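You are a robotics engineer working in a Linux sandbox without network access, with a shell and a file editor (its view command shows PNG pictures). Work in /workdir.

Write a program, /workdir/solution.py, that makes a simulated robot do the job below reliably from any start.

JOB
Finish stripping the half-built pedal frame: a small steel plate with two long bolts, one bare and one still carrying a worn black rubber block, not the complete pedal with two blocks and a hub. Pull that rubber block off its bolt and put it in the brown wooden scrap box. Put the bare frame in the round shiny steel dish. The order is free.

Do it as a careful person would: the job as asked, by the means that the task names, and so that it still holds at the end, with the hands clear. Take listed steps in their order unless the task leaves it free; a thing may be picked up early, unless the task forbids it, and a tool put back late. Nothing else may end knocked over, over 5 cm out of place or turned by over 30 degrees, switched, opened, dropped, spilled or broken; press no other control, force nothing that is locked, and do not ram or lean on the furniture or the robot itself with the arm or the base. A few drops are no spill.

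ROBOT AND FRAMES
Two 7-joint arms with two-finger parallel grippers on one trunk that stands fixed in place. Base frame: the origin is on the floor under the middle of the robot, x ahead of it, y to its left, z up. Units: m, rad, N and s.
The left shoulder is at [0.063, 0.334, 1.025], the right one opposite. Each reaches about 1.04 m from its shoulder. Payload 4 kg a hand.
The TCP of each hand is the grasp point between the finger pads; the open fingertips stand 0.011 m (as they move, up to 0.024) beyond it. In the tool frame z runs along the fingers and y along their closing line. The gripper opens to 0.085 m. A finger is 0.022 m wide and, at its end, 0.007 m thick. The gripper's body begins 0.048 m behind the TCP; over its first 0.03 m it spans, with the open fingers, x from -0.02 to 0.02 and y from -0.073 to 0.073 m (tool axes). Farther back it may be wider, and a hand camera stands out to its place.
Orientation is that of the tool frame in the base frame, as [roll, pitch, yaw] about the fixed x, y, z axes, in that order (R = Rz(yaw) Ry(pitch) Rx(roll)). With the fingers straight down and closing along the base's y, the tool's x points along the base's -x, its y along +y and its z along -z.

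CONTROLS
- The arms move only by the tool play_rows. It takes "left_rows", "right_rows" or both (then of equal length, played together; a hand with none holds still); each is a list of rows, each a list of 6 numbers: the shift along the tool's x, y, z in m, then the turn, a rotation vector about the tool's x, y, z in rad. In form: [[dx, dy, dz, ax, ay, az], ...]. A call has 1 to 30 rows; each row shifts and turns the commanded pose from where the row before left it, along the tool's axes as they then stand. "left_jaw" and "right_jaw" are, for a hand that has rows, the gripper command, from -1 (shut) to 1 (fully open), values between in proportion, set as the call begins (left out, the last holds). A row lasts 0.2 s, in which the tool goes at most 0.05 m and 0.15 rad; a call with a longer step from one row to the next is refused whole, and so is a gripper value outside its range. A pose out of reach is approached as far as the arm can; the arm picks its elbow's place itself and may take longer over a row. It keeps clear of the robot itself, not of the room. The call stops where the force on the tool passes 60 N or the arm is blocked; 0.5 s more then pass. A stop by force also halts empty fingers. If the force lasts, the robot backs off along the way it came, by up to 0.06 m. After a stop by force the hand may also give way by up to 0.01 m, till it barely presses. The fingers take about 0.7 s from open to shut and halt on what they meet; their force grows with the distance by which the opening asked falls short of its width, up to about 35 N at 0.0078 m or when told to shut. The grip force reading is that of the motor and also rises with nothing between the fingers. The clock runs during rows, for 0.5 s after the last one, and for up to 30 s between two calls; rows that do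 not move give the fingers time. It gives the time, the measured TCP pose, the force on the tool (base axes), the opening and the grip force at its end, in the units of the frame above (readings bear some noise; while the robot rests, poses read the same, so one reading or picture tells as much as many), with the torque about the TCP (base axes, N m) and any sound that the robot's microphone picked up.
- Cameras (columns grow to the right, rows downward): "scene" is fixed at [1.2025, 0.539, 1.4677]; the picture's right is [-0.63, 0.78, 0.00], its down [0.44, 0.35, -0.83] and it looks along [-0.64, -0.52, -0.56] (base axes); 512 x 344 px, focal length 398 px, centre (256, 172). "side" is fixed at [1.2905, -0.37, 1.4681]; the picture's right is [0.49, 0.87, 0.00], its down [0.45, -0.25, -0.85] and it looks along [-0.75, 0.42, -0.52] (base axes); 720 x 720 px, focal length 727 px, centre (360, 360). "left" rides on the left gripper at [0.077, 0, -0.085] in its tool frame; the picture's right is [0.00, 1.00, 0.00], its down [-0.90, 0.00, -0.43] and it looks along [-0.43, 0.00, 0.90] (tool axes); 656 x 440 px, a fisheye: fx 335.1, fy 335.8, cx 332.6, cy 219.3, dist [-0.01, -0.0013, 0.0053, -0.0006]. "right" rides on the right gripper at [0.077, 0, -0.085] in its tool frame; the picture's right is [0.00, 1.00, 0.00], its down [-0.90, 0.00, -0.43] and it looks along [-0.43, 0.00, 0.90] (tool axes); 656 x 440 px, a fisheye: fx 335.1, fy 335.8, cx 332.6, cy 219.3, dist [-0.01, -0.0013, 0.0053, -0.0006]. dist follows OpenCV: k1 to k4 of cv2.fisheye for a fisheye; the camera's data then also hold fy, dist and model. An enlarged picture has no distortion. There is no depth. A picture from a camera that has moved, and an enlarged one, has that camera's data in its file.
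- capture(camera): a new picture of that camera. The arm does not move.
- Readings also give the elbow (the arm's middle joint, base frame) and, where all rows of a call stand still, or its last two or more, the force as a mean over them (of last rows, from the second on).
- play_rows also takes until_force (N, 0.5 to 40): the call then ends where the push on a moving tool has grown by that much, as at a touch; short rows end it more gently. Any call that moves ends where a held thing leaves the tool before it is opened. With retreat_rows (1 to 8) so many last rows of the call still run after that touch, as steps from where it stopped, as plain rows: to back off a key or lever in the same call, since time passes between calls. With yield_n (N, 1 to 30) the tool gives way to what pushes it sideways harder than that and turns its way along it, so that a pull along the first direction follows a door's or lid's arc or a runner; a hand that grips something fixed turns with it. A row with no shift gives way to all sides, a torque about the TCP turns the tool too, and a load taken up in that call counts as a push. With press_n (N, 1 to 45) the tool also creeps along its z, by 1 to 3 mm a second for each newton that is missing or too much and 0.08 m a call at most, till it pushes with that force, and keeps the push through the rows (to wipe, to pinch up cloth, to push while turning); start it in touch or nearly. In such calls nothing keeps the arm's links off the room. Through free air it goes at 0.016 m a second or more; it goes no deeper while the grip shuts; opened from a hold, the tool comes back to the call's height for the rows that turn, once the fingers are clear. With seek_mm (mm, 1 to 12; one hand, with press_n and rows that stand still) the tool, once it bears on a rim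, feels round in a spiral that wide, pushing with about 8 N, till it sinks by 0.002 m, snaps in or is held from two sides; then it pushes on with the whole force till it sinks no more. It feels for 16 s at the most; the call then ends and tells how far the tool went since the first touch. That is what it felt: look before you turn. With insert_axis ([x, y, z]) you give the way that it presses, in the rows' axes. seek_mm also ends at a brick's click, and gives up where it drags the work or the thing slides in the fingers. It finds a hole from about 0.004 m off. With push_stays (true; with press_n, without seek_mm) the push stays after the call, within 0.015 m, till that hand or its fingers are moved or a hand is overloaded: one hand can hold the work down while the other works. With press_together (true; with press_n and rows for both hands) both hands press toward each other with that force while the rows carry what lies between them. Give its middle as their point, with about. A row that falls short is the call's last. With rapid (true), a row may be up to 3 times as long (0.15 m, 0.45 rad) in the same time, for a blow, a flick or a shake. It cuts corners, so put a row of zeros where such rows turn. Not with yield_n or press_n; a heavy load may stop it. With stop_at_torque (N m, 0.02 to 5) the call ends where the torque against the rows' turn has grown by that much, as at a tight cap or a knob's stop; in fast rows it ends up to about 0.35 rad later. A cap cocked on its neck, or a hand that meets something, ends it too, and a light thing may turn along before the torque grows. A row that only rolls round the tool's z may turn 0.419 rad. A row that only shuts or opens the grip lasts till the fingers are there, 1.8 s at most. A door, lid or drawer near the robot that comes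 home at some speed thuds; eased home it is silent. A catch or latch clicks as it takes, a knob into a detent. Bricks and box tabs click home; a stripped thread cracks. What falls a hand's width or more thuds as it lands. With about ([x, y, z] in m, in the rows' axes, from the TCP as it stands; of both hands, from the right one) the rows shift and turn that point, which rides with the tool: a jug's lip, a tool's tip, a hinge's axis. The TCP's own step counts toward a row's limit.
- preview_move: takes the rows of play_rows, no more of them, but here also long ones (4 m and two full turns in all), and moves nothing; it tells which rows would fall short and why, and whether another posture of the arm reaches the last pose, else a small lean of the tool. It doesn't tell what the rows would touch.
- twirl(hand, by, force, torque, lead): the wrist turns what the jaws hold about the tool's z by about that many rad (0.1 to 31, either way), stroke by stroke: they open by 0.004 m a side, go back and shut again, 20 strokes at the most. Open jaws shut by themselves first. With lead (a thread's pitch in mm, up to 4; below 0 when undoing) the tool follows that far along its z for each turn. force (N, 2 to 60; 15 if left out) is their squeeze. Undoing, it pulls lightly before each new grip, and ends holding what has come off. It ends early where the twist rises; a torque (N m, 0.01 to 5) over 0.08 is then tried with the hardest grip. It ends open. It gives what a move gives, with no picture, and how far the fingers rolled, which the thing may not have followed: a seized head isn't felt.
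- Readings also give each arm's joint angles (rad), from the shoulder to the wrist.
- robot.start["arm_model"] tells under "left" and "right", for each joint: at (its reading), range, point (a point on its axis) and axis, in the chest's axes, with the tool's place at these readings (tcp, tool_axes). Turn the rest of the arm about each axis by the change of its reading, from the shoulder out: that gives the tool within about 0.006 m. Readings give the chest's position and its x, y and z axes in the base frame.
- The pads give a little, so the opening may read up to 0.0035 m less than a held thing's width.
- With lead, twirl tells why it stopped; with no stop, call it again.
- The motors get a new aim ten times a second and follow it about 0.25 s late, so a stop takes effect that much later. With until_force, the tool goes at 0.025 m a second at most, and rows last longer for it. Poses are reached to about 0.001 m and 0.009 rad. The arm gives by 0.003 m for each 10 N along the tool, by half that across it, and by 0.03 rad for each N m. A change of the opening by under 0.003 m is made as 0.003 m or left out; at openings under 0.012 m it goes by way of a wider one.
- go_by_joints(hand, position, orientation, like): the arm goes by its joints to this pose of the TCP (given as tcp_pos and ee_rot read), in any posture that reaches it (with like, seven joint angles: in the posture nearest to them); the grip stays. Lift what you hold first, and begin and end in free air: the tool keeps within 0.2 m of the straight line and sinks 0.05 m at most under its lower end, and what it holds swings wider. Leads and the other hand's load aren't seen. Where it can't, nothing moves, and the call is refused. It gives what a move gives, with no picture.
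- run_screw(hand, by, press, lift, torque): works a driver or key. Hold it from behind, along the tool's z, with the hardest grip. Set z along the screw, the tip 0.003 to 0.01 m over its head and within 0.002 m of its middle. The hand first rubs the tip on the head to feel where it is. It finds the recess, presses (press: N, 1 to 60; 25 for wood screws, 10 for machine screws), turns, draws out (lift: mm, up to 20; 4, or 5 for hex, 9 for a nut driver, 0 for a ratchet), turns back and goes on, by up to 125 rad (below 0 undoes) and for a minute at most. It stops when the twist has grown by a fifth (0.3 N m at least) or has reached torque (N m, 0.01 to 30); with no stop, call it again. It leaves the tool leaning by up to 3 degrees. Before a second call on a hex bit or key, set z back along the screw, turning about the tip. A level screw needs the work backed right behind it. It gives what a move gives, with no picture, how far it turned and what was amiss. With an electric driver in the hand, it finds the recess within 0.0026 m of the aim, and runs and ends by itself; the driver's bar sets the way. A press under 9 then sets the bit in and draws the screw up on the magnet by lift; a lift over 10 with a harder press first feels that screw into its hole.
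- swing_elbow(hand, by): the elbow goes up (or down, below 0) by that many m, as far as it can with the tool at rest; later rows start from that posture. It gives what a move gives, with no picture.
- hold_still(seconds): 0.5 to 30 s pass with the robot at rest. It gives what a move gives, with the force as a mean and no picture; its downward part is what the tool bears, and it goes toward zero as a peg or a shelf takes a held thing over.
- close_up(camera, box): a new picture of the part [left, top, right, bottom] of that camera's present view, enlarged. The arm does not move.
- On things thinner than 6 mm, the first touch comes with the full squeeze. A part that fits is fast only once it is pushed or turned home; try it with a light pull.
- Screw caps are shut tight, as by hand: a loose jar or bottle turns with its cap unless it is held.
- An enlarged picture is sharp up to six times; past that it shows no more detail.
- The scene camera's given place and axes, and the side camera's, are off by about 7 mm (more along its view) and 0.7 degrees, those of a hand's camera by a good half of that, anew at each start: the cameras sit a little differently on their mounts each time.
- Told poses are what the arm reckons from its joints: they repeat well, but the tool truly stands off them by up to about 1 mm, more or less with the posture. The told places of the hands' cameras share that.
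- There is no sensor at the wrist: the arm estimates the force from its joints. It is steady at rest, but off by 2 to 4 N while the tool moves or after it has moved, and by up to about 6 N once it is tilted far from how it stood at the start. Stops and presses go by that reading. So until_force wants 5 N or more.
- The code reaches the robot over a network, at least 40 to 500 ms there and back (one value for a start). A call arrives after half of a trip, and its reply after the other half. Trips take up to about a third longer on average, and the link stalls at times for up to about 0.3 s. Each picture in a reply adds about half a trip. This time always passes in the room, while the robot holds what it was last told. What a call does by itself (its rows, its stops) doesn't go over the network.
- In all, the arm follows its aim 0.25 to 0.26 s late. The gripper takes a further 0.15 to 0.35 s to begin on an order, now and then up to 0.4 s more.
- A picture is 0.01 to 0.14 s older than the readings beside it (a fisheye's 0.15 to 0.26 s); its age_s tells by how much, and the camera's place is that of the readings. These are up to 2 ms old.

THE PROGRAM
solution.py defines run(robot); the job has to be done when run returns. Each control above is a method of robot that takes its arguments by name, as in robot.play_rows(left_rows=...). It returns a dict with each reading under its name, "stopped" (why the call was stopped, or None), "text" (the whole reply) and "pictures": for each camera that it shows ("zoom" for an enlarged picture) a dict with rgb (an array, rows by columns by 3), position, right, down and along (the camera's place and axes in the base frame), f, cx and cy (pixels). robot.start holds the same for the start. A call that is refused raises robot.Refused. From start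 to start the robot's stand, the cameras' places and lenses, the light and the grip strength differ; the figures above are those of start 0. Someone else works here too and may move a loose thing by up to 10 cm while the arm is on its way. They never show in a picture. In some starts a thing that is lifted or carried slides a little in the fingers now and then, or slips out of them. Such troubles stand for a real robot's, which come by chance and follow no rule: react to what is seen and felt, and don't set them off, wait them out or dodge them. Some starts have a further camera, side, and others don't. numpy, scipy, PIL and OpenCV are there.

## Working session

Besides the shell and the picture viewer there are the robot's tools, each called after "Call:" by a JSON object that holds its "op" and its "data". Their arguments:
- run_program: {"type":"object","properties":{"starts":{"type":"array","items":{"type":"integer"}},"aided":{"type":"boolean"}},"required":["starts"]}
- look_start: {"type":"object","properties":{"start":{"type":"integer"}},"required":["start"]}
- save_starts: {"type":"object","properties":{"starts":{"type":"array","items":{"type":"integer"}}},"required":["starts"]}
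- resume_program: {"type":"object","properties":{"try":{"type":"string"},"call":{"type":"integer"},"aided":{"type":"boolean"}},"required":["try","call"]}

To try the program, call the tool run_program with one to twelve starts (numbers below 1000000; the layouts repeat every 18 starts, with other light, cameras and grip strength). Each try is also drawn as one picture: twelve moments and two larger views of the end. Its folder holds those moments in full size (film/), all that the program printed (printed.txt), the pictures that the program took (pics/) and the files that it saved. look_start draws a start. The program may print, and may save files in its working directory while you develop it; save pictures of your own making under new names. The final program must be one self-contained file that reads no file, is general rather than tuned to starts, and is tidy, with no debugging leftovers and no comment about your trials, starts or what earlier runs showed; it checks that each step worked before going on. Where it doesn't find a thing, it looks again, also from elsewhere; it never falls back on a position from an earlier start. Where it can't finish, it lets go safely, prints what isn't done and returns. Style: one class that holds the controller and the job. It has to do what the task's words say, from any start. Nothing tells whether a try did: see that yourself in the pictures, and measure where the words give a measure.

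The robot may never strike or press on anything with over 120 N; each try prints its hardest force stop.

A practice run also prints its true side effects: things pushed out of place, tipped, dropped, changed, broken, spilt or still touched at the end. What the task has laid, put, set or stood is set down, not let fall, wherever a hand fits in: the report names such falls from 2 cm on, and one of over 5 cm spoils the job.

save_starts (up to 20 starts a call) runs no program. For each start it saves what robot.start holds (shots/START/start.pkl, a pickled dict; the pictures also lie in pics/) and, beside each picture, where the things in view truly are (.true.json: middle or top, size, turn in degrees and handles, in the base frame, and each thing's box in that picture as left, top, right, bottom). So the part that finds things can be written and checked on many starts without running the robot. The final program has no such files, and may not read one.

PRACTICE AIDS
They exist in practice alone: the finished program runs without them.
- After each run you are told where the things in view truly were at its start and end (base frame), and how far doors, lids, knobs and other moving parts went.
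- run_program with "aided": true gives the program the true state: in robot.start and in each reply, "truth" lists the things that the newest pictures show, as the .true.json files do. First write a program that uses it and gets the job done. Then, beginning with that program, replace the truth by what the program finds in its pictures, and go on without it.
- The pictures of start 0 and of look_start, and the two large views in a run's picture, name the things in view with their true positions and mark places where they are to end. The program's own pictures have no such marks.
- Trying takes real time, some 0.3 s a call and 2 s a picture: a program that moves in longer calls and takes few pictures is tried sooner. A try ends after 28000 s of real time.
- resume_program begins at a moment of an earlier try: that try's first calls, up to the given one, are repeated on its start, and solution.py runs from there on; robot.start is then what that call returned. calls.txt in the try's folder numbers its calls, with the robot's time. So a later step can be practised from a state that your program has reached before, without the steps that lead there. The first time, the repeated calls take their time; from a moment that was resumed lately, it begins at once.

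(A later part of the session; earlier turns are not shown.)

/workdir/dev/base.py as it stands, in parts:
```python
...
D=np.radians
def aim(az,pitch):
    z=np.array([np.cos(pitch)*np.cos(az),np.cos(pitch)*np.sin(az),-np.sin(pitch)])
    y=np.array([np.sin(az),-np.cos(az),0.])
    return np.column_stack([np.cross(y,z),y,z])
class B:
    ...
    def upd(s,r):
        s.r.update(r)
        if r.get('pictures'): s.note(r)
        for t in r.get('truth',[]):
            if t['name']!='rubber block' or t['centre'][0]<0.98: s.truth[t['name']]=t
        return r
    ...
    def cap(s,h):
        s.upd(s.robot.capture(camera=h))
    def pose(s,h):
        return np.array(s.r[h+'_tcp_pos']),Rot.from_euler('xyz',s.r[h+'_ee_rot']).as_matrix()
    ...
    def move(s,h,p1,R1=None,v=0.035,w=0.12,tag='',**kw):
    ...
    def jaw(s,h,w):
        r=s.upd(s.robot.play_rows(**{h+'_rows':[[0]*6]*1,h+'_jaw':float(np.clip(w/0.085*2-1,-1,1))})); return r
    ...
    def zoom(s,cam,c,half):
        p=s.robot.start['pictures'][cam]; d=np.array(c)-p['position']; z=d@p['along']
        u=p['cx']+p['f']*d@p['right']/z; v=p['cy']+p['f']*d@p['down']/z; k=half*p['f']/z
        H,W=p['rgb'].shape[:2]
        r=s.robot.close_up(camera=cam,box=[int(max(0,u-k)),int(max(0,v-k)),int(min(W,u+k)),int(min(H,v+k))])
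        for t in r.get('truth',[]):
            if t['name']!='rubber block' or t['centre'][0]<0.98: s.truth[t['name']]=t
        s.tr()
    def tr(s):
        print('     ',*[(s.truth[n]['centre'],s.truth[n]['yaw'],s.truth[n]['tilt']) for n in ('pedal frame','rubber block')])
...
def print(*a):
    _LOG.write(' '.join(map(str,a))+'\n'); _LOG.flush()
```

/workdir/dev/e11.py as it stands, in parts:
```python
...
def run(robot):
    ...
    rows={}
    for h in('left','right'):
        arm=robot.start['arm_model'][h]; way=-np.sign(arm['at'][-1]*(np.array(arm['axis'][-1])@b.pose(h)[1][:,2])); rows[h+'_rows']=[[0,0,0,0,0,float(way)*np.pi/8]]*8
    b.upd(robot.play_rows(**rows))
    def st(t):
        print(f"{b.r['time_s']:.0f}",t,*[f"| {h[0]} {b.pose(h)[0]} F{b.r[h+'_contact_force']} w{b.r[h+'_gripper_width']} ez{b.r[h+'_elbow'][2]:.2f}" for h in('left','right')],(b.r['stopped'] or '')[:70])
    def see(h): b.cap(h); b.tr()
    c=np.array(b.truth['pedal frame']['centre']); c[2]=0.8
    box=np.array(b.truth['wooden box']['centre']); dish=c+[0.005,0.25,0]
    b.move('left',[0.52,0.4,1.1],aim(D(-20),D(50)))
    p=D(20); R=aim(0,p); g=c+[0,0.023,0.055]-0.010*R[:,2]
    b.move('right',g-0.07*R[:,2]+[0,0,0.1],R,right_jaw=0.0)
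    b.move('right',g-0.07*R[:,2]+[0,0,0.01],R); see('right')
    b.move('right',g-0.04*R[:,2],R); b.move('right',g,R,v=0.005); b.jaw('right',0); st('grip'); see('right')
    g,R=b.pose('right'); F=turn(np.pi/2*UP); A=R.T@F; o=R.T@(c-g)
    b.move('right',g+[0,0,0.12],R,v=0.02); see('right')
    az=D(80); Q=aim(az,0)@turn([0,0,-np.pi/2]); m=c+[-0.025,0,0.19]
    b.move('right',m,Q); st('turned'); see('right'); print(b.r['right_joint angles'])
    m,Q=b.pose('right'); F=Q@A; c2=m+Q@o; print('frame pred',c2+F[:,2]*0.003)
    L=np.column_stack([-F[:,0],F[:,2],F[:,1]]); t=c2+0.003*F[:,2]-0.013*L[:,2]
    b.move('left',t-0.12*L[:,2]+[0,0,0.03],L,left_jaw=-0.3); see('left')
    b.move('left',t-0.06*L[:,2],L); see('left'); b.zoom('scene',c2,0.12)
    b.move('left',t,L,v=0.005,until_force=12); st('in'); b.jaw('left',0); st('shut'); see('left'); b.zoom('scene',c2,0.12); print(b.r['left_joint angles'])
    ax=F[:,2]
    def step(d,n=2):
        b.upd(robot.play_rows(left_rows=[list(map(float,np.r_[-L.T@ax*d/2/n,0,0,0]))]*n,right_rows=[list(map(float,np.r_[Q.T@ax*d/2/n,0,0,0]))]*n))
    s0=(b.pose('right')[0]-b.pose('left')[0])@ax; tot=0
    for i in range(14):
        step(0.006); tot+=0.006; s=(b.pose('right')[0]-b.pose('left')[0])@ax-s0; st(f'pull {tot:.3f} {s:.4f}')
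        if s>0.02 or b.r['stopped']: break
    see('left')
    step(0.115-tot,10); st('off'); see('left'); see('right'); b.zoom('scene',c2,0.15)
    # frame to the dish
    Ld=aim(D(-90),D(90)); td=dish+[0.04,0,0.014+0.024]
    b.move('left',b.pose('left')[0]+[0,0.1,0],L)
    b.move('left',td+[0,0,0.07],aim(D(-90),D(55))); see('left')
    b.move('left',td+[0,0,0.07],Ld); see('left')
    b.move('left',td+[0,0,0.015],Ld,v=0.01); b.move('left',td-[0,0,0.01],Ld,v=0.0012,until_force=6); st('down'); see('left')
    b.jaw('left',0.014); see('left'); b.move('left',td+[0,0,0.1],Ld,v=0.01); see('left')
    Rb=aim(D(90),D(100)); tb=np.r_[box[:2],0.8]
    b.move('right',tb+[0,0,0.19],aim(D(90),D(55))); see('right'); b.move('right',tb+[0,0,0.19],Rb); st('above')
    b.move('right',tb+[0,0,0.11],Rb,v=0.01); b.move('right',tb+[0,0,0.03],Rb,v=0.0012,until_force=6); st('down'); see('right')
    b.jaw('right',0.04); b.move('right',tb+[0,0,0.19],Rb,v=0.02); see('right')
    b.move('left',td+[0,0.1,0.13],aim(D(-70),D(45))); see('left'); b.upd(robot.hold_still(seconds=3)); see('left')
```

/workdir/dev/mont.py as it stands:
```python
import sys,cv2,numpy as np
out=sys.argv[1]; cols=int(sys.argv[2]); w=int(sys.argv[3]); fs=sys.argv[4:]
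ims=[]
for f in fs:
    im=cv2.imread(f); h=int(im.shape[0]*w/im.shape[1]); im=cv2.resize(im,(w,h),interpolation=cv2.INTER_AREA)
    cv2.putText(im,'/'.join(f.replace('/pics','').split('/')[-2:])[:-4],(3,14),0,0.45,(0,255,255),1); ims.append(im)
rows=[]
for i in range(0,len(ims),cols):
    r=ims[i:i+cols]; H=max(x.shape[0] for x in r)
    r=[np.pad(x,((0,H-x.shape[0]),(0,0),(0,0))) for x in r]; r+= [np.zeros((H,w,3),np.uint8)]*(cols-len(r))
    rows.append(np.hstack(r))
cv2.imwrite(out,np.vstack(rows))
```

```bash
cd /workdir && for r in runs/021*; do echo $r; cut -c1-230 $r/log.txt; done
```

```text
runs/021_start12
      ([0.715, 0.05, 0.803], -90.0, 0) ([0.715, 0.073, 0.845], -90.0, 0)
15 grip | l [0.5215 0.3997 1.0995] F[-0.2, 1.8, 0.0] w0.0852 ez1.40 | r [0.7055 0.073  0.8583] F[4.4, 1.1, 0.7] w0.0219 ez1.10 
      ([0.715, 0.05, 0.803], -90.0, 0) ([0.715, 0.073, 0.845], -90.0, 0)
      ([0.714, 0.05, 0.923], -90.0, 0) ([0.714, 0.073, 0.966], -90.0, 0)
22 turned | l [0.5215 0.3998 1.0995] F[0.0, 1.8, -0.2] w0.0852 ez1.40 | r [0.6902 0.0496 0.9891] F[6.4, 2.6, -0.1] w0.0219 ez0.98 
      ([0.743, 0.068, 1.013], -95.0, 90) ([0.701, 0.061, 0.99], -94.0, 90)
[0.714, 1.66, 1.634, 1.365, -0.126, -2.037, -0.047]
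frame pred [0.743  0.0684 1.0122]
      ([0.743, 0.068, 1.013], -95.0, 90) ([0.702, 0.061, 0.99], -95.0, 90)
      ([0.743, 0.068, 1.013], -95.0, 90) ([0.701, 0.061, 0.99], -95.0, 90)
      ([0.743, 0.069, 1.013], -95.0, 90) ([0.701, 0.062, 0.99], -95.0, 90)
30.6 move left p [0.7416, 0.093, 1.013] F [-1.2, 0.8, 0.8] w 0.0299 0.1 stopped in row 12 (left hand): the force on the tool changed
31 in | l [0.7416 0.093  1.013 ] F[-1.2, 0.8, 0.8] w0.0299 ez0.96 | r [0.6939 0.0414 0.9897] F[5.1, 2.6, 0.2] w0.0219 ez0.98 stopped in row 12 (left hand): the force on the tool changed by as muc
32 shut | l [0.7424 0.0933 1.0124] F[-1.1, 0.9, 0.4] w0.0 ez0.96 | r [0.6943 0.0409 0.9903] F[5.3, 1.7, 1.7] w0.0219 ez0.98 
      ([0.748, 0.058, 1.014], -95.0, 90) ([0.706, 0.052, 0.991], -94.0, 90)
      ([0.748, 0.058, 1.014], -95.0, 90) ([0.706, 0.052, 0.99], -94.0, 90)
[2.569, -1.735, 1.321, 1.119, 0.393, 0.897, 1.372]
34 pull 0.006 0.0057 | l [0.745  0.0936 1.0125] F[-1.6, 0.8, 0.5] w0.0 ez0.96 | r [0.6913 0.0403 0.9892] F[6.0, 2.4, 1.5] w0.0219 ez0.98 
35 pull 0.012 0.0116 | l [0.7481 0.0939 1.0125] F[-1.1, 1.2, 0.1] w0.0 ez0.96 | r [0.6884 0.0402 0.9905] F[7.4, 2.4, 0.8] w0.0219 ez0.98 
36 pull 0.018 0.0178 | l [0.7512 0.0948 1.0133] F[-2.0, 1.7, -0.3] w0.0 ez0.97 | r [0.6855 0.0398 0.9899] F[7.9, 3.3, -0.1] w0.0219 ez0.97 
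37 pull 0.024 0.0232 | l [0.7538 0.0954 1.0136] F[-2.0, 1.2, -0.5] w0.0 ez0.97 | r [0.6828 0.0392 0.9895] F[6.4, 1.8, -0.8] w0.0219 ez0.96 
      ([0.736, 0.056, 1.013], -93.0, 90) ([0.694, 0.05, 0.99], -92.0, 90)
41 off | l [0.7978 0.1036 1.0133] F[-2.4, 0.5, -0.2] w0.0 ez0.98 | r [0.6369 0.0324 0.9905] F[6.1, 1.3, 1.6] w0.0219 ez0.87 
      ([0.69, 0.049, 1.014], -94.0, 90) ([0.648, 0.043, 0.991], -94.0, 90)
      ([0.69, 0.049, 1.014], -94.0, 90) ([0.648, 0.043, 0.991], -94.0, 90)
      ([0.69, 0.049, 1.014], -95.0, 90) ([0.648, 0.043, 0.991], -94.0, 90)
      ([0.69, 0.049, 1.014], -95.0, 90) ([0.648, 0.043, 0.991], -94.0, 90)
      ([0.69, 0.049, 1.014], -96.0, 90) ([0.648, 0.043, 0.991], -95.0, 90)
53.6 move left p [0.7607, 0.3, 0.8388] F [0.4, 0.4, 2.2] w 0.0 31.4 stopped in row 17 (left hand): the force on the tool changed
54 down | l [0.7607 0.3    0.8388] F[0.4, 0.4, 2.2] w0.0 ez1.14 | r [0.6368 0.0324 0.9903] F[6.6, 1.4, 2.1] w0.0219 ez0.87 stopped in row 17 (left hand): the force on the tool changed by as muc
      ([0.69, 0.049, 1.014], -96.0, 90) ([0.648, 0.043, 0.991], -95.0, 90)
      ([0.69, 0.049, 1.014], -96.0, 90) ([0.648, 0.043, 0.991], -96.0, 90)
      ([0.69, 0.049, 1.014], -97.0, 90) ([0.648, 0.043, 0.991], -96.0, 90)
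62.5 move right p [0.6975, -0.1774, 0.9891] F [4.1, 0.0, 1.5] w 0.0219 38.4 
runs/021_start14
```

```bash
cd /workdir && ls runs/021_start12/pics | grep png | tr '\n' ' '; P=runs/021_start12/pics; python dev/mont.py /tmp/m.png 3 560 $(ls $P/*.png | sed -n '5,13p')
```

```text
000_left.png 000_right.png 000_scene.png 000_side.png 006_right.png 011_right.png 014_right.png 016_right.png 019_left.png 021_left.png 022_zoom.png 026_left.png 027_zoom.png 033_left.png 035_left.png 036_right.png 038_zoom.png 041_left.png 044_left.png 048_left.png 050_left.png 053_left.png 
```

View /tmp/m.png

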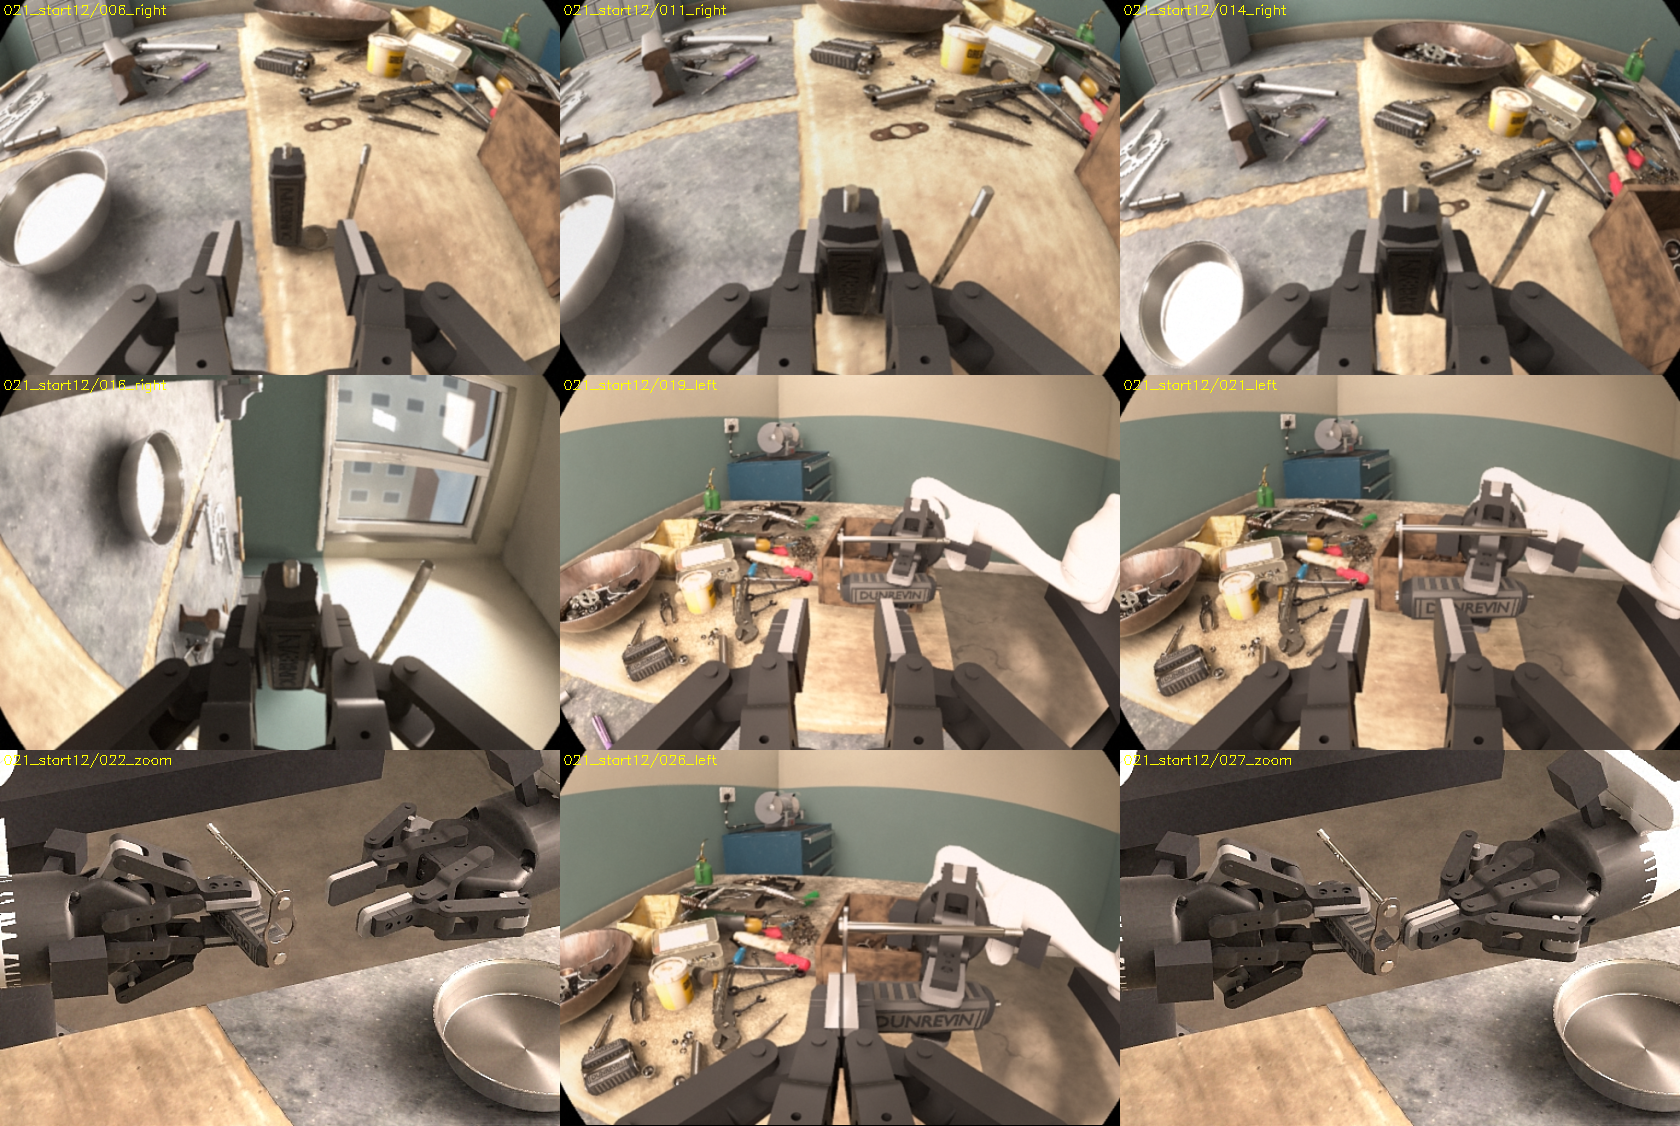

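```bash
cd /workdir && python - <<'EOF'
s=open('dev/e11.py').read()
s=s.replace("box=np.array(b.truth['wooden box']['centre']);","box=c+[0.015,-0.35,0];")
s=s.replace("    def see(h): b.cap(h); b.tr()\n","""    def see(h): b.cap(h); b.tr()
    def elbow(h):
        t,e=b.r['time_s'],b.r[h+'_elbow']; p=b.pose(h)[0]; b.upd(robot.swing_elbow(hand=h,by=0.3)); print('   elbow',h,e,b.r[h+'_elbow'],f"{b.r['time_s']-t:.1f}s",b.r[h+'_joint angles'],(b.pose(h)[0]-p)*1000,b.r['stopped'])
""")
s=s.replace("b.move('left',[0.52,0.4,1.1],aim(D(-20),D(50)))","b.move('left',[0.52,0.4,1.1],aim(D(-20),D(50))); elbow('left'); elbow('left')")
s=s.replace("R,right_jaw=0.0)","R,right_jaw=0.0); elbow('right')")
s=s.replace("b.move('right',m,Q); st('turned')","b.move('right',m,Q); elbow('right'); st('turned')")
s=s.replace("t=c2+0.003*F[:,2]-0.013*L[:,2]","t=c2+0.003*F[:,2]-0.013*L[:,2]-0.0045*F[:,0]")
s=s.replace("L,left_jaw=-0.3); see('left')","L,left_jaw=-0.3); elbow('left'); see('left')")
s=s.replace("aim(D(-90),D(55))); see('left')","aim(D(-90),D(55))); elbow('left'); see('left')")
s=s.replace("aim(D(90),D(55))); see('right')","aim(D(90),D(55))); elbow('right'); see('right')")
open('dev/e11.py','w').write(s)
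EOF
cat dev/base.py dev/e11.py > solution.py
```

```text
(no output)
```

Call:
{"op": "run_program", "data": {"starts": [12,14], "aided": true}}

```text
start 12: the program ran to its end; ended at 111 s after 64 calls; force stops 0; side effects: none; picture: runs/022_start12/film.png
truly, at the start (base frame, m): rubber block middle [0.715, 0.073, 0.845], turned -90.0 degrees; wooden box top [0.73, -0.3, 0.81], turned -90.0 degrees; pedal frame middle [0.715, 0.05, 0.803], turned -90.0 degrees; parts dish top [0.72, 0.3, 0.814], turned -90.0 degrees; old clamp middle [0.666, -0.226, 0.822], turned -100.0 degrees; old link plate middle [0.671, -0.267, 0.827], turned -70.0 degrees; old race middle [0.675, -0.298, 0.816], turned -86.0 degrees; worn rubber block middle [0.713, -0.259, 0.822], turned 26.0 degrees; old clamp middle [0.728, -0.267, 0.842], turned -86.0 degrees; old clamp middle [0.673, -0.344, 0.817], turned -78.0 degrees; old link plate middle [0.722, -0.305, 0.835], turned -68.0 degrees; old race middle [0.73, -0.222, 0.816], turned -94.0 degrees; wooden box middle [0.73, -0.3, 0.85], turned -90.0 degrees; old link plate middle [0.669, -0.378, 0.821], turned -101.0 degrees; old race middle [0.722, -0.342, 0.816], turned -102.0 degrees
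truly, at the end (base frame, m): block bolt middle [0.716, 0.326, 0.821], turned -90.0 degrees; rubber block middle [0.723, -0.314, 0.849], turned -15.0 degrees; wooden box top [0.73, -0.3, 0.81], turned -90.0 degrees; pedal frame middle [0.76, 0.303, 0.826], turned -90.0 degrees; parts dish top [0.72, 0.3, 0.814], turned -90.0 degrees; old clamp middle [0.728, -0.267, 0.842], turned -85.0 degrees; wooden box middle [0.73, -0.3, 0.85], turned -90.0 degrees; old link plate middle [0.721, -0.305, 0.834], turned -69.0 degrees; old clamp middle [0.773, -0.307, 0.827], turned -113.0 degrees; worn rubber block middle [0.713, -0.259, 0.822], turned 26.0 degrees; old link plate middle [0.671, -0.267, 0.827], turned -70.0 degrees; old link plate middle [0.773, -0.346, 0.823], turned -105.0 degrees; old race middle [0.722, -0.342, 0.816], turned -102.0 degrees; rusty spindle middle [0.757, -0.354, 0.816], turned 66.0 degrees; old race middle [0.777, -0.266, 0.818], turned -78.0 degrees; old race middle [0.675, -0.298, 0.816], turned -86.0 degrees

start 14: the program ran to its end; ended at 126 s after 64 calls; force stops 0; side effects: none; picture: runs/022_start14/film.png
truly, at the start (base frame, m): rubber block middle [0.715, 0.073, 0.845], turned -90.0 degrees; wooden box top [0.73, -0.3, 0.81], turned -90.0 degrees; pedal frame middle [0.715, 0.05, 0.803], turned -90.0 degrees; parts dish top [0.72, 0.3, 0.814], turned -90.0 degrees; steel parts dish middle [0.72, 0.3, 0.821], turned -90.0 degrees
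truly, at the end (base frame, m): block bolt middle [0.721, 0.328, 0.821], turned -91.0 degrees; rubber block middle [0.698, -0.317, 0.835], turned -70.0 degrees; wooden box top [0.73, -0.3, 0.81], turned -90.0 degrees; pedal frame middle [0.765, 0.305, 0.826], turned -91.0 degrees; parts dish top [0.72, 0.3, 0.814], turned -90.0 degrees; old clamp middle [0.728, -0.267, 0.842], turned -85.0 degrees; wooden box middle [0.73, -0.3, 0.85], turned -90.0 degrees; old clamp middle [0.773, -0.307, 0.827], turned -113.0 degrees; old link plate middle [0.714, -0.306, 0.819], turned -54.0 degrees; worn rubber block middle [0.713, -0.259, 0.822], turned 26.0 degrees; old link plate middle [0.668, -0.269, 0.826], turned -67.0 degrees; old link plate middle [0.773, -0.346, 0.823], turned -105.0 degrees; old race middle [0.722, -0.342, 0.816], turned -102.0 degrees; rusty spindle middle [0.757, -0.354, 0.816], turned 66.0 degrees; old race middle [0.777, -0.266, 0.818], turned -78.0 degrees; old race middle [0.675, -0.298, 0.816], turned -86.0 degrees
```

```bash
cd /workdir && for r in runs/022*; do echo $r; cut -c1-200 $r/log.txt; done
```

```text
runs/022_start12
   elbow left [0.0311, 0.5172, 1.4011] [0.042, 0.4119, 1.4369] 2.2s [1.22, -0.215, 1.51, 1.92, -0.333, 0.71, 0.895] [-0.3  0.4  0.9] None
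   elbow left [0.042, 0.4119, 1.4369] [0.0539, 0.3759, 1.4429] 1.3s [1.18, -0.122, 1.566, 1.92, -0.508, 0.763, 1.058] [0.1 0.  0. ] None
   elbow right [0.0492, 0.061, 1.181] [0.092, 0.0169, 1.2599] 5.4s [1.501, 0.965, 0.962, 1.688, 1.445, 0.281, -2.454] [ 0.3 -0.4 -0.1] None
      ([0.715, 0.05, 0.803], -90.0, 0) ([0.715, 0.073, 0.845], -90.0, 0)
25 grip | l [0.5208 0.4001 1.1001] F[0.0, 0.9, -0.1] w0.0852 ez1.44 | r [0.7059 0.0729 0.8579] F[5.2, 2.2, 1.2] w0.0219 ez1.18 
      ([0.715, 0.05, 0.803], -90.0, 0) ([0.715, 0.073, 0.845], -90.0, 0)
      ([0.715, 0.05, 0.923], -90.0, 0) ([0.715, 0.073, 0.965], -90.0, 0)
   elbow right [0.3838, -0.0961, 0.8921] [0.4092, -0.159, 1.1859] 4.0s [0.473, 1.168, 0.686, 1.342, 0.901, -1.761, 0.661] [ 0.9 -0.6  0.3] None
39 turned | l [0.5208 0.4001 1.1001] F[0.0, 0.9, -0.4] w0.0852 ez1.44 | r [0.6903 0.0504 0.9907] F[5.9, 3.1, 1.6] w0.0219 ez1.19 
      ([0.743, 0.069, 1.014], 26.0, 90) ([0.702, 0.061, 0.991], 25.0, 90)
[0.473, 1.168, 0.686, 1.342, 0.901, -1.761, 0.661]
frame pred [0.7429 0.0691 1.0133]
   elbow left [0.371, 0.61, 1.0731] [0.408, 0.462, 1.2222] 3.4s [2.73, -1.086, 2.934, 1.107, -1.347, 1.58, 2.168] [-0.2  0.1  0.4] None
      ([0.743, 0.069, 1.014], 21.0, 90) ([0.701, 0.062, 0.991], 21.0, 90)
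      ([0.743, 0.069, 1.014], 21.0, 90) ([0.701, 0.062, 0.991], 21.0, 90)
      ([0.743, 0.069, 1.014], 22.0, 90) ([0.701, 0.062, 0.991], 21.0, 90)
51 in | l [0.7405 0.0822 1.017 ] F[-0.1, 2.0, 0.3] w0.0299 ez1.17 | r [0.69   0.0508 0.9905] F[6.4, 1.6, 2.4] w0.0219 ez1.19 
53 shut | l [0.7405 0.0824 1.0169] F[-0.5, 1.7, 0.5] w0.002 ez1.17 | r [0.6901 0.0509 0.9905] F[6.9, 1.5, 2.2] w0.0219 ez1.19 
      ([0.743, 0.069, 1.013], 24.0, 90) ([0.701, 0.062, 0.991], 23.0, 90)
      ([0.743, 0.069, 1.013], 24.0, 90) ([0.701, 0.062, 0.991], 23.0, 90)
[2.737, -1.218, 2.484, 1.114, -1.093, 1.182, 2.159]
54 pull 0.006 0.0003 | l [0.7402 0.0802 1.0167] F[-6.2, 0.9, 0.3] w0.002 ez1.17 | r [0.6894 0.0492 0.9901] F[12.4, 2.8, 1.6] w0.0219 ez1.19 
56 pull 0.012 0.0007 | l [0.7403 0.0784 1.0162] F[-11.5, -0.7, 0.9] w0.002 ez1.17 | r [0.6891 0.0476 0.9903] F[18.0, 3.3, 0.6] w0.0219 ez1.19 
57 pull 0.018 0.0012 | l [0.7405 0.077  1.0162] F[-17.9, -0.9, 0.6] w0.002 ez1.17 | r [0.6887 0.0464 0.9904] F[24.5, 5.4, 1.6] w0.0219 ez1.19 
58 pull 0.024 0.0248 | l [0.7532 0.0853 1.0177] F[-0.7, 1.4, -0.7] w0.002 ez1.16 | r [0.6786 0.0485 0.9912] F[7.1, 1.9, 2.3] w0.0219 ez1.19 
      ([0.755, 0.072, 1.014], 42.0, 90) ([0.69, 0.059, 0.991], 17.0, 90)
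61 off | l [0.7966 0.0921 1.0166] F[-2.1, 1.8, 0.4] w0.002 ez1.13 | r [0.6336 0.0415 0.9911] F[7.3, 4.2, 2.9] w0.0219 ez1.22 
      ([0.799, 0.079, 1.013], 48.0, 90) ([0.645, 0.052, 0.991], 17.0, 90)
      ([0.799, 0.079, 1.013], 47.0, 90) ([0.645, 0.053, 0.991], 17.0, 90)
      ([0.799, 0.079, 1.013], 47.0, 90) ([0.645, 0.053, 0.991], 16.0, 90)
   elbow left [0.448, 0.438, 1.147] [0.45, 0.426, 1.1521] 1.7s [2.855, -1.269, 2.8, 0.295, -0.283, 1.696, 1.71] [-0.1  0.1 -0.6] None
      ([0.76, 0.295, 0.894], -90.0, 90) ([0.645, 0.053, 0.991], 18.0, 90)
      ([0.759, 0.303, 0.893], -90.0, 90) ([0.645, 0.053, 0.991], 18.0, 90)
75.3 move left p [0.7606, 0.2995, 0.841] F [1.1, 0.5, 3.0] w 0.002 33.0 stopped in row 16 (left hand): the force on the tool changed
75 down | l [0.7606 0.2995 0.841 ] F[1.1, 0.5, 3.0] w0.002 ez1.17 | r [0.6337 0.0415 0.991 ] F[6.9, 4.1, 3.3] w0.0219 ez1.22 stopped in row 16 (left hand): the force on the tool changed by as muc
      ([0.76, 0.303, 0.826], -90.0, 90) ([0.645, 0.053, 0.991], 18.0, 90)
      ([0.76, 0.303, 0.826], -90.0, 96) ([0.645, 0.053, 0.991], 18.0, 90)
      ([0.76, 0.303, 0.826], -90.0, 96) ([0.645, 0.053, 0.991], 19.0, 90)
   elbow right [0.4408, -0.3579, 1.2] [0.4321, -0.3788, 1.216] 1.7s [-0.113, 1.093, 0.557, 0.435, 2.054, -1.843, -1.346] [-0.4 -1.1  0.2] None
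      ([0.76, 0.303, 0.826], -90.0, 96) ([0.73, -0.301, 0.975], 0.0, 35)
88 above | l [0.7581 0.3009 0.9371] F[-0.3, 0.3, -0.1] w0.0139 ez1.16 | r [ 0.7296 -0.2988  0.9906] F[0.6, 1.4, 1.6] w0.0219 ez1.22 
100.1 move right p [0.7298, -0.301, 0.868] F [1.3, 0.7, 3.9] w 0.0219 39.5 stopped in row 10 (right hand): the force on the tool change
100 down | l [0.758  0.3009 0.9372] F[-0.3, 0.3, 0.0] w0.0139 ez1.16 | r [ 0.7298 -0.301   0.868 ] F[1.3, 0.7, 3.9] w0.0219 ez1.20 stopped in row 10 (right hand): the force on the tool changed by as m
      ([0.76, 0.303, 0.826], -90.0, 96) ([0.73, -0.312, 0.857], 0.0, 80)
      ([0.76, 0.303, 0.826], -90.0, 96) ([0.723, -0.314, 0.849], -15.0, 61)
      ([0.76, 0.303, 0.826], -90.0, 96) ([0.723, -0.314, 0.849], -15.0, 61)
      ([0.76, 0.303, 0.826], -90.0, 96) ([0.723, -0.314, 0.849], -15.0, 61)
runs/022_start14
   elbow left [0.076, 0.3281, 1.446] [0.0759, 0.3269, 1.4459] 1.2s [1.747, -0.012, 2.272, 1.92, -0.696, 0.859, 1.246] [ 0.1  0.  -0.1] None
   elbow left [0.0759, 0.3269, 1.4459] [0.0759, 0.3269, 1.4459] 1.3s [1.747, -0.012, 2.272, 1.92, -0.696, 0.859, 1.246] [0. 0. 0.] None
   elbow right [0.0573, 0.052, 1.2011] [0.216, -0.082, 1.3269] 4.9s [1.026, 0.77, 0.129, 1.672, 1.792, 0.836, -2.435] [ 0.5 -0.3 -0.7] None
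      ([0.715, 0.05, 0.803], -90.0, 0) ([0.715, 0.073, 0.845], -90.0, 0)
25 grip | l [0.5204 0.3996 1.0983] F[0.3, -0.5, 0.6] w0.0851 ez1.45 | r [0.7055 0.0733 0.8586] F[0.8, 1.5, 4.0] w0.0218 ez1.23 
      ([0.715, 0.05, 0.803], -89.0, 0) ([0.715, 0.073, 0.845], -89.0, 0)
      ([0.715, 0.05, 0.924], -89.0, 0) ([0.714, 0.074, 0.966], -89.0, 0)
   elbow right [0.382, -0.101, 0.88] [0.4078, -0.1498, 1.1789] 4.2s [0.496, 1.185, 0.733, 1.356, 0.852, -1.789, 0.654] [ 0.5 -0.3  0. ] None
42 turned | l [0.5204 0.3996 1.0982] F[0.4, -0.1, 0.2] w0.0851 ez1.45 | r [0.6901 0.0495 0.9899] F[3.0, 0.4, 3.2] w0.0218 ez1.18 
      ([0.743, 0.069, 1.014], -171.0, 90) ([0.702, 0.061, 0.99], -171.0, 90)
[0.496, 1.185, 0.733, 1.356, 0.852, -1.789, 0.654]
frame pred [0.7432 0.0681 1.0135]
   elbow left [0.3789, 0.5762, 1.146] [0.412, 0.4451, 1.2249] 2.9s [2.777, -1.077, 3.026, 1.08, -1.4, 1.63, 2.155] [ 0.  -0.4  0.4] None
      ([0.743, 0.069, 1.013], -175.0, 90) ([0.701, 0.062, 0.99], -175.0, 90)
      ([0.743, 0.069, 1.014], -174.0, 90) ([0.701, 0.062, 0.991], -174.0, 90)
      ([0.743, 0.069, 1.014], -175.0, 90) ([0.701, 0.062, 0.99], -175.0, 90)
56 in | l [0.7408 0.0811 1.0177] F[5.0, -0.3, -0.6] w0.0296 ez1.18 | r [0.6899 0.0499 0.99  ] F[2.0, 0.9, 4.5] w0.0218 ez1.18 
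57 shut | l [0.7407 0.0814 1.0177] F[3.1, -0.9, 0.2] w0.0019 ez1.18 | r [0.6901 0.0499 0.9899] F[3.1, 1.2, 4.5] w0.0218 ez1.18 
      ([0.743, 0.069, 1.013], 178.0, 90) ([0.702, 0.062, 0.99], -180.0, 90)
      ([0.743, 0.069, 1.013], 179.0, 90) ([0.702, 0.062, 0.99], -179.0, 90)
[2.728, -1.211, 2.459, 1.121, -1.056, 1.152, 2.143]
60 pull 0.006 0.0007 | l [0.741  0.0798 1.0177] F[-1.2, -0.7, -0.3] w0.0019 ez1.18 | r [0.6897 0.0485 0.9899] F[9.3, 2.3, 4.6] w0.0218 ez1.18 
61 pull 0.012 0.0010 | l [0.7406 0.0777 1.0174] F[-7.6, -1.5, 0.4] w0.0019 ez1.17 | r [0.6889 0.0468 0.9898] F[14.8, 3.0, 4.7] w0.0218 ez1.18 
63 pull 0.018 0.0191 | l [0.7503 0.0833 1.0177] F[4.7, -0.8, 0.8] w0.0019 ez1.17 | r [0.6809 0.0482 0.9901] F[2.7, 1.0, 4.2] w0.0218 ez1.18 
64 pull 0.024 0.0238 | l [0.7526 0.0834 1.0181] F[4.8, -0.4, -0.2] w0.0019 ez1.17 | r [0.6785 0.048  0.9892] F[3.3, 0.7, 4.0] w0.0218 ez1.18 
      ([0.755, 0.071, 1.014], -179.0, 90) ([0.69, 0.06, 0.99], 176.0, 90)
68 off | l [0.7978 0.0915 1.0177] F[4.7, -0.2, 1.2] w0.0019 ez1.13 | r [0.6331 0.0398 0.99  ] F[2.5, -0.1, 2.1] w0.0218 ez1.22 
      ([0.8, 0.08, 1.013], 180.0, 90) ([0.645, 0.052, 0.99], 176.0, 90)
      ([0.8, 0.08, 1.013], -179.0, 90) ([0.645, 0.052, 0.99], 176.0, 90)
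      ([0.8, 0.08, 1.013], -179.0, 90) ([0.645, 0.052, 0.99], 177.0, 90)
   elbow left [0.448, 0.439, 1.147] [0.4491, 0.4281, 1.152] 1.7s [2.85, -1.271, 2.749, 0.302, -0.232, 1.686, 1.709] [0.  0.  0.5] None
      ([0.761, 0.296, 0.895], -90.0, 91) ([0.645, 0.052, 0.99], 178.0, 90)
      ([0.759, 0.305, 0.894], -90.0, 90) ([0.645, 0.052, 0.99], 179.0, 90)
85.7 move left p [0.7606, 0.3, 0.8394] F [0.0, -1.0, 2.1] w 0.0019 27.2 stopped in row 17 (left hand): the force on the tool changed
86 down | l [0.7606 0.3    0.8394] F[0.0, -1.0, 2.1] w0.0019 ez1.17 | r [0.6331 0.0396 0.9896] F[2.0, 0.3, 3.1] w0.0218 ez1.22 stopped in row 17 (left hand): the force on the tool changed by as muc
      ([0.761, 0.305, 0.826], -90.0, 91) ([0.645, 0.052, 0.99], -180.0, 90)
      ([0.766, 0.305, 0.826], -90.0, 96) ([0.645, 0.052, 0.99], -179.0, 90)
      ([0.765, 0.305, 0.826], -91.0, 96) ([0.645, 0.052, 0.99], -179.0, 90)
   elbow right [0.4422, -0.356, 1.2] [0.441, -0.3571, 1.2012] 2.2s [-0.051, 1.127, 0.925, 0.449, 1.728, -1.925, -1.319] [0.1 0.1 0. ] None
      ([0.765, 0.305, 0.826], -91.0, 96) ([0.73, -0.299, 0.972], 0.0, 33)
102 above | l [0.7577 0.3    0.937 ] F[0.9, -1.9, 0.6] w0.0141 ez1.16 | r [ 0.7308 -0.301   0.9899] F[0.1, -0.2, -0.6] w0.0218 ez1.20 
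113.6 move right p [0.7305, -0.2991, 0.8694] F [-0.6, 0.1, 0.4] w 0.0218 33.1 stopped in row 9 (right hand): the force on the tool changed
114 down | l [0.7578 0.2999 0.9372] F[0.8, -1.8, 0.7] w0.0141 ez1.16 | r [ 0.7305 -0.2991  0.8694] F[-0.6, 0.1, 0.4] w0.0218 ez1.16 stopped in row 9 (right hand): the force on the tool changed by as m
      ([0.765, 0.305, 0.826], -91.0, 96) ([0.73, -0.312, 0.856], 0.0, 78)
      ([0.765, 0.305, 0.826], -91.0, 96) ([0.698, -0.317, 0.835], -70.0, 87)
      ([0.765, 0.305, 0.826], -91.0, 96) ([0.698, -0.317, 0.835], -70.0, 87)
      ([0.765, 0.305, 0.826], -91.0, 96) ([0.698, -0.317, 0.835], -70.0, 87)
```

```bash
cd /workdir && sed -n 14,42p runs/022_start12/calls.txt | tr '\n' ';'; cat > dev/e12.py <<'EOF'
UP=np.array([0,0,1.])
def run(robot):
    # both hands hold the frame; push them together (plate against block) to see how much force the arms can make
    b=B(robot); L=b.pose('left')[1]; Q=b.pose('right')[1]; ax=L[:,1]
    def st(t): print(f"{b.r['time_s']:.0f}",t,*[f"| {h[0]} {b.pose(h)[0]} F{b.r[h+'_contact_force']} w{b.r[h+'_gripper_width']}" for h in('left','right')],(b.r['stopped'] or '')[:70])
    def step(d,n=2):
        b.upd(robot.play_rows(left_rows=[list(map(float,np.r_[-L.T@ax*d/2/n,0,0,0]))]*n,right_rows=[list(map(float,np.r_[Q.T@ax*d/2/n,0,0,0]))]*n))
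    st('start')
    for i in range(8):
        step(-0.006); st(i)
        if b.r['stopped']: break
    if not b.r['stopped']: step(0.048,6)
    st('back'); b.jaw('left',0.03); b.move('left',b.pose('left')[0]-0.15*L[:,2],L)
    b.jaw('right',0.05)
    for i in range(4):
        b.upd(robot.hold_still(seconds=1)); b.zoom('scene',[0.7,0.05,0.8],0.2)
    print(b.truth['pedal frame'],b.truth['rubber block'])
EOF
cat dev/base.py dev/e12.py > solution.py; grep -n . runs/022_start12/calls.txt | sed -n 22,32p
```

```text
14 26.9 s capture;15 35.2 s play_rows;16 39.2 s swing_elbow;17 39.4 s capture;18 42.6 s play_rows;19 46.0 s swing_elbow;20 46.2 s capture;21 47.5 s play_rows;22 47.7 s capture;23 47.9 s close_up;24 51.3 s play_rows;25 52.8 s play_rows;26 53.0 s capture;27 53.2 s close_up;28 54.4 s play_rows;29 55.5 s play_rows;30 56.6 s play_rows;31 57.6 s play_rows;32 57.8 s capture;33 60.6 s play_rows;34 60.8 s capture;35 61.0 s capture;36 61.3 s close_up;37 62.6 s play_rows;38 65.2 s play_rows;39 66.9 s swing_elbow;40 67.1 s capture;41 69.3 s play_rows;42 69.5 s capture;22:22 47.7 s capture
23:23 47.9 s close_up
24:24 51.3 s play_rows
25:25 52.8 s play_rows
26:26 53.0 s capture
27:27 53.2 s close_up
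28:28 54.4 s play_rows
29:29 55.5 s play_rows
30:30 56.6 s play_rows
31:31 57.6 s play_rows
32:32 57.8 s capture
```

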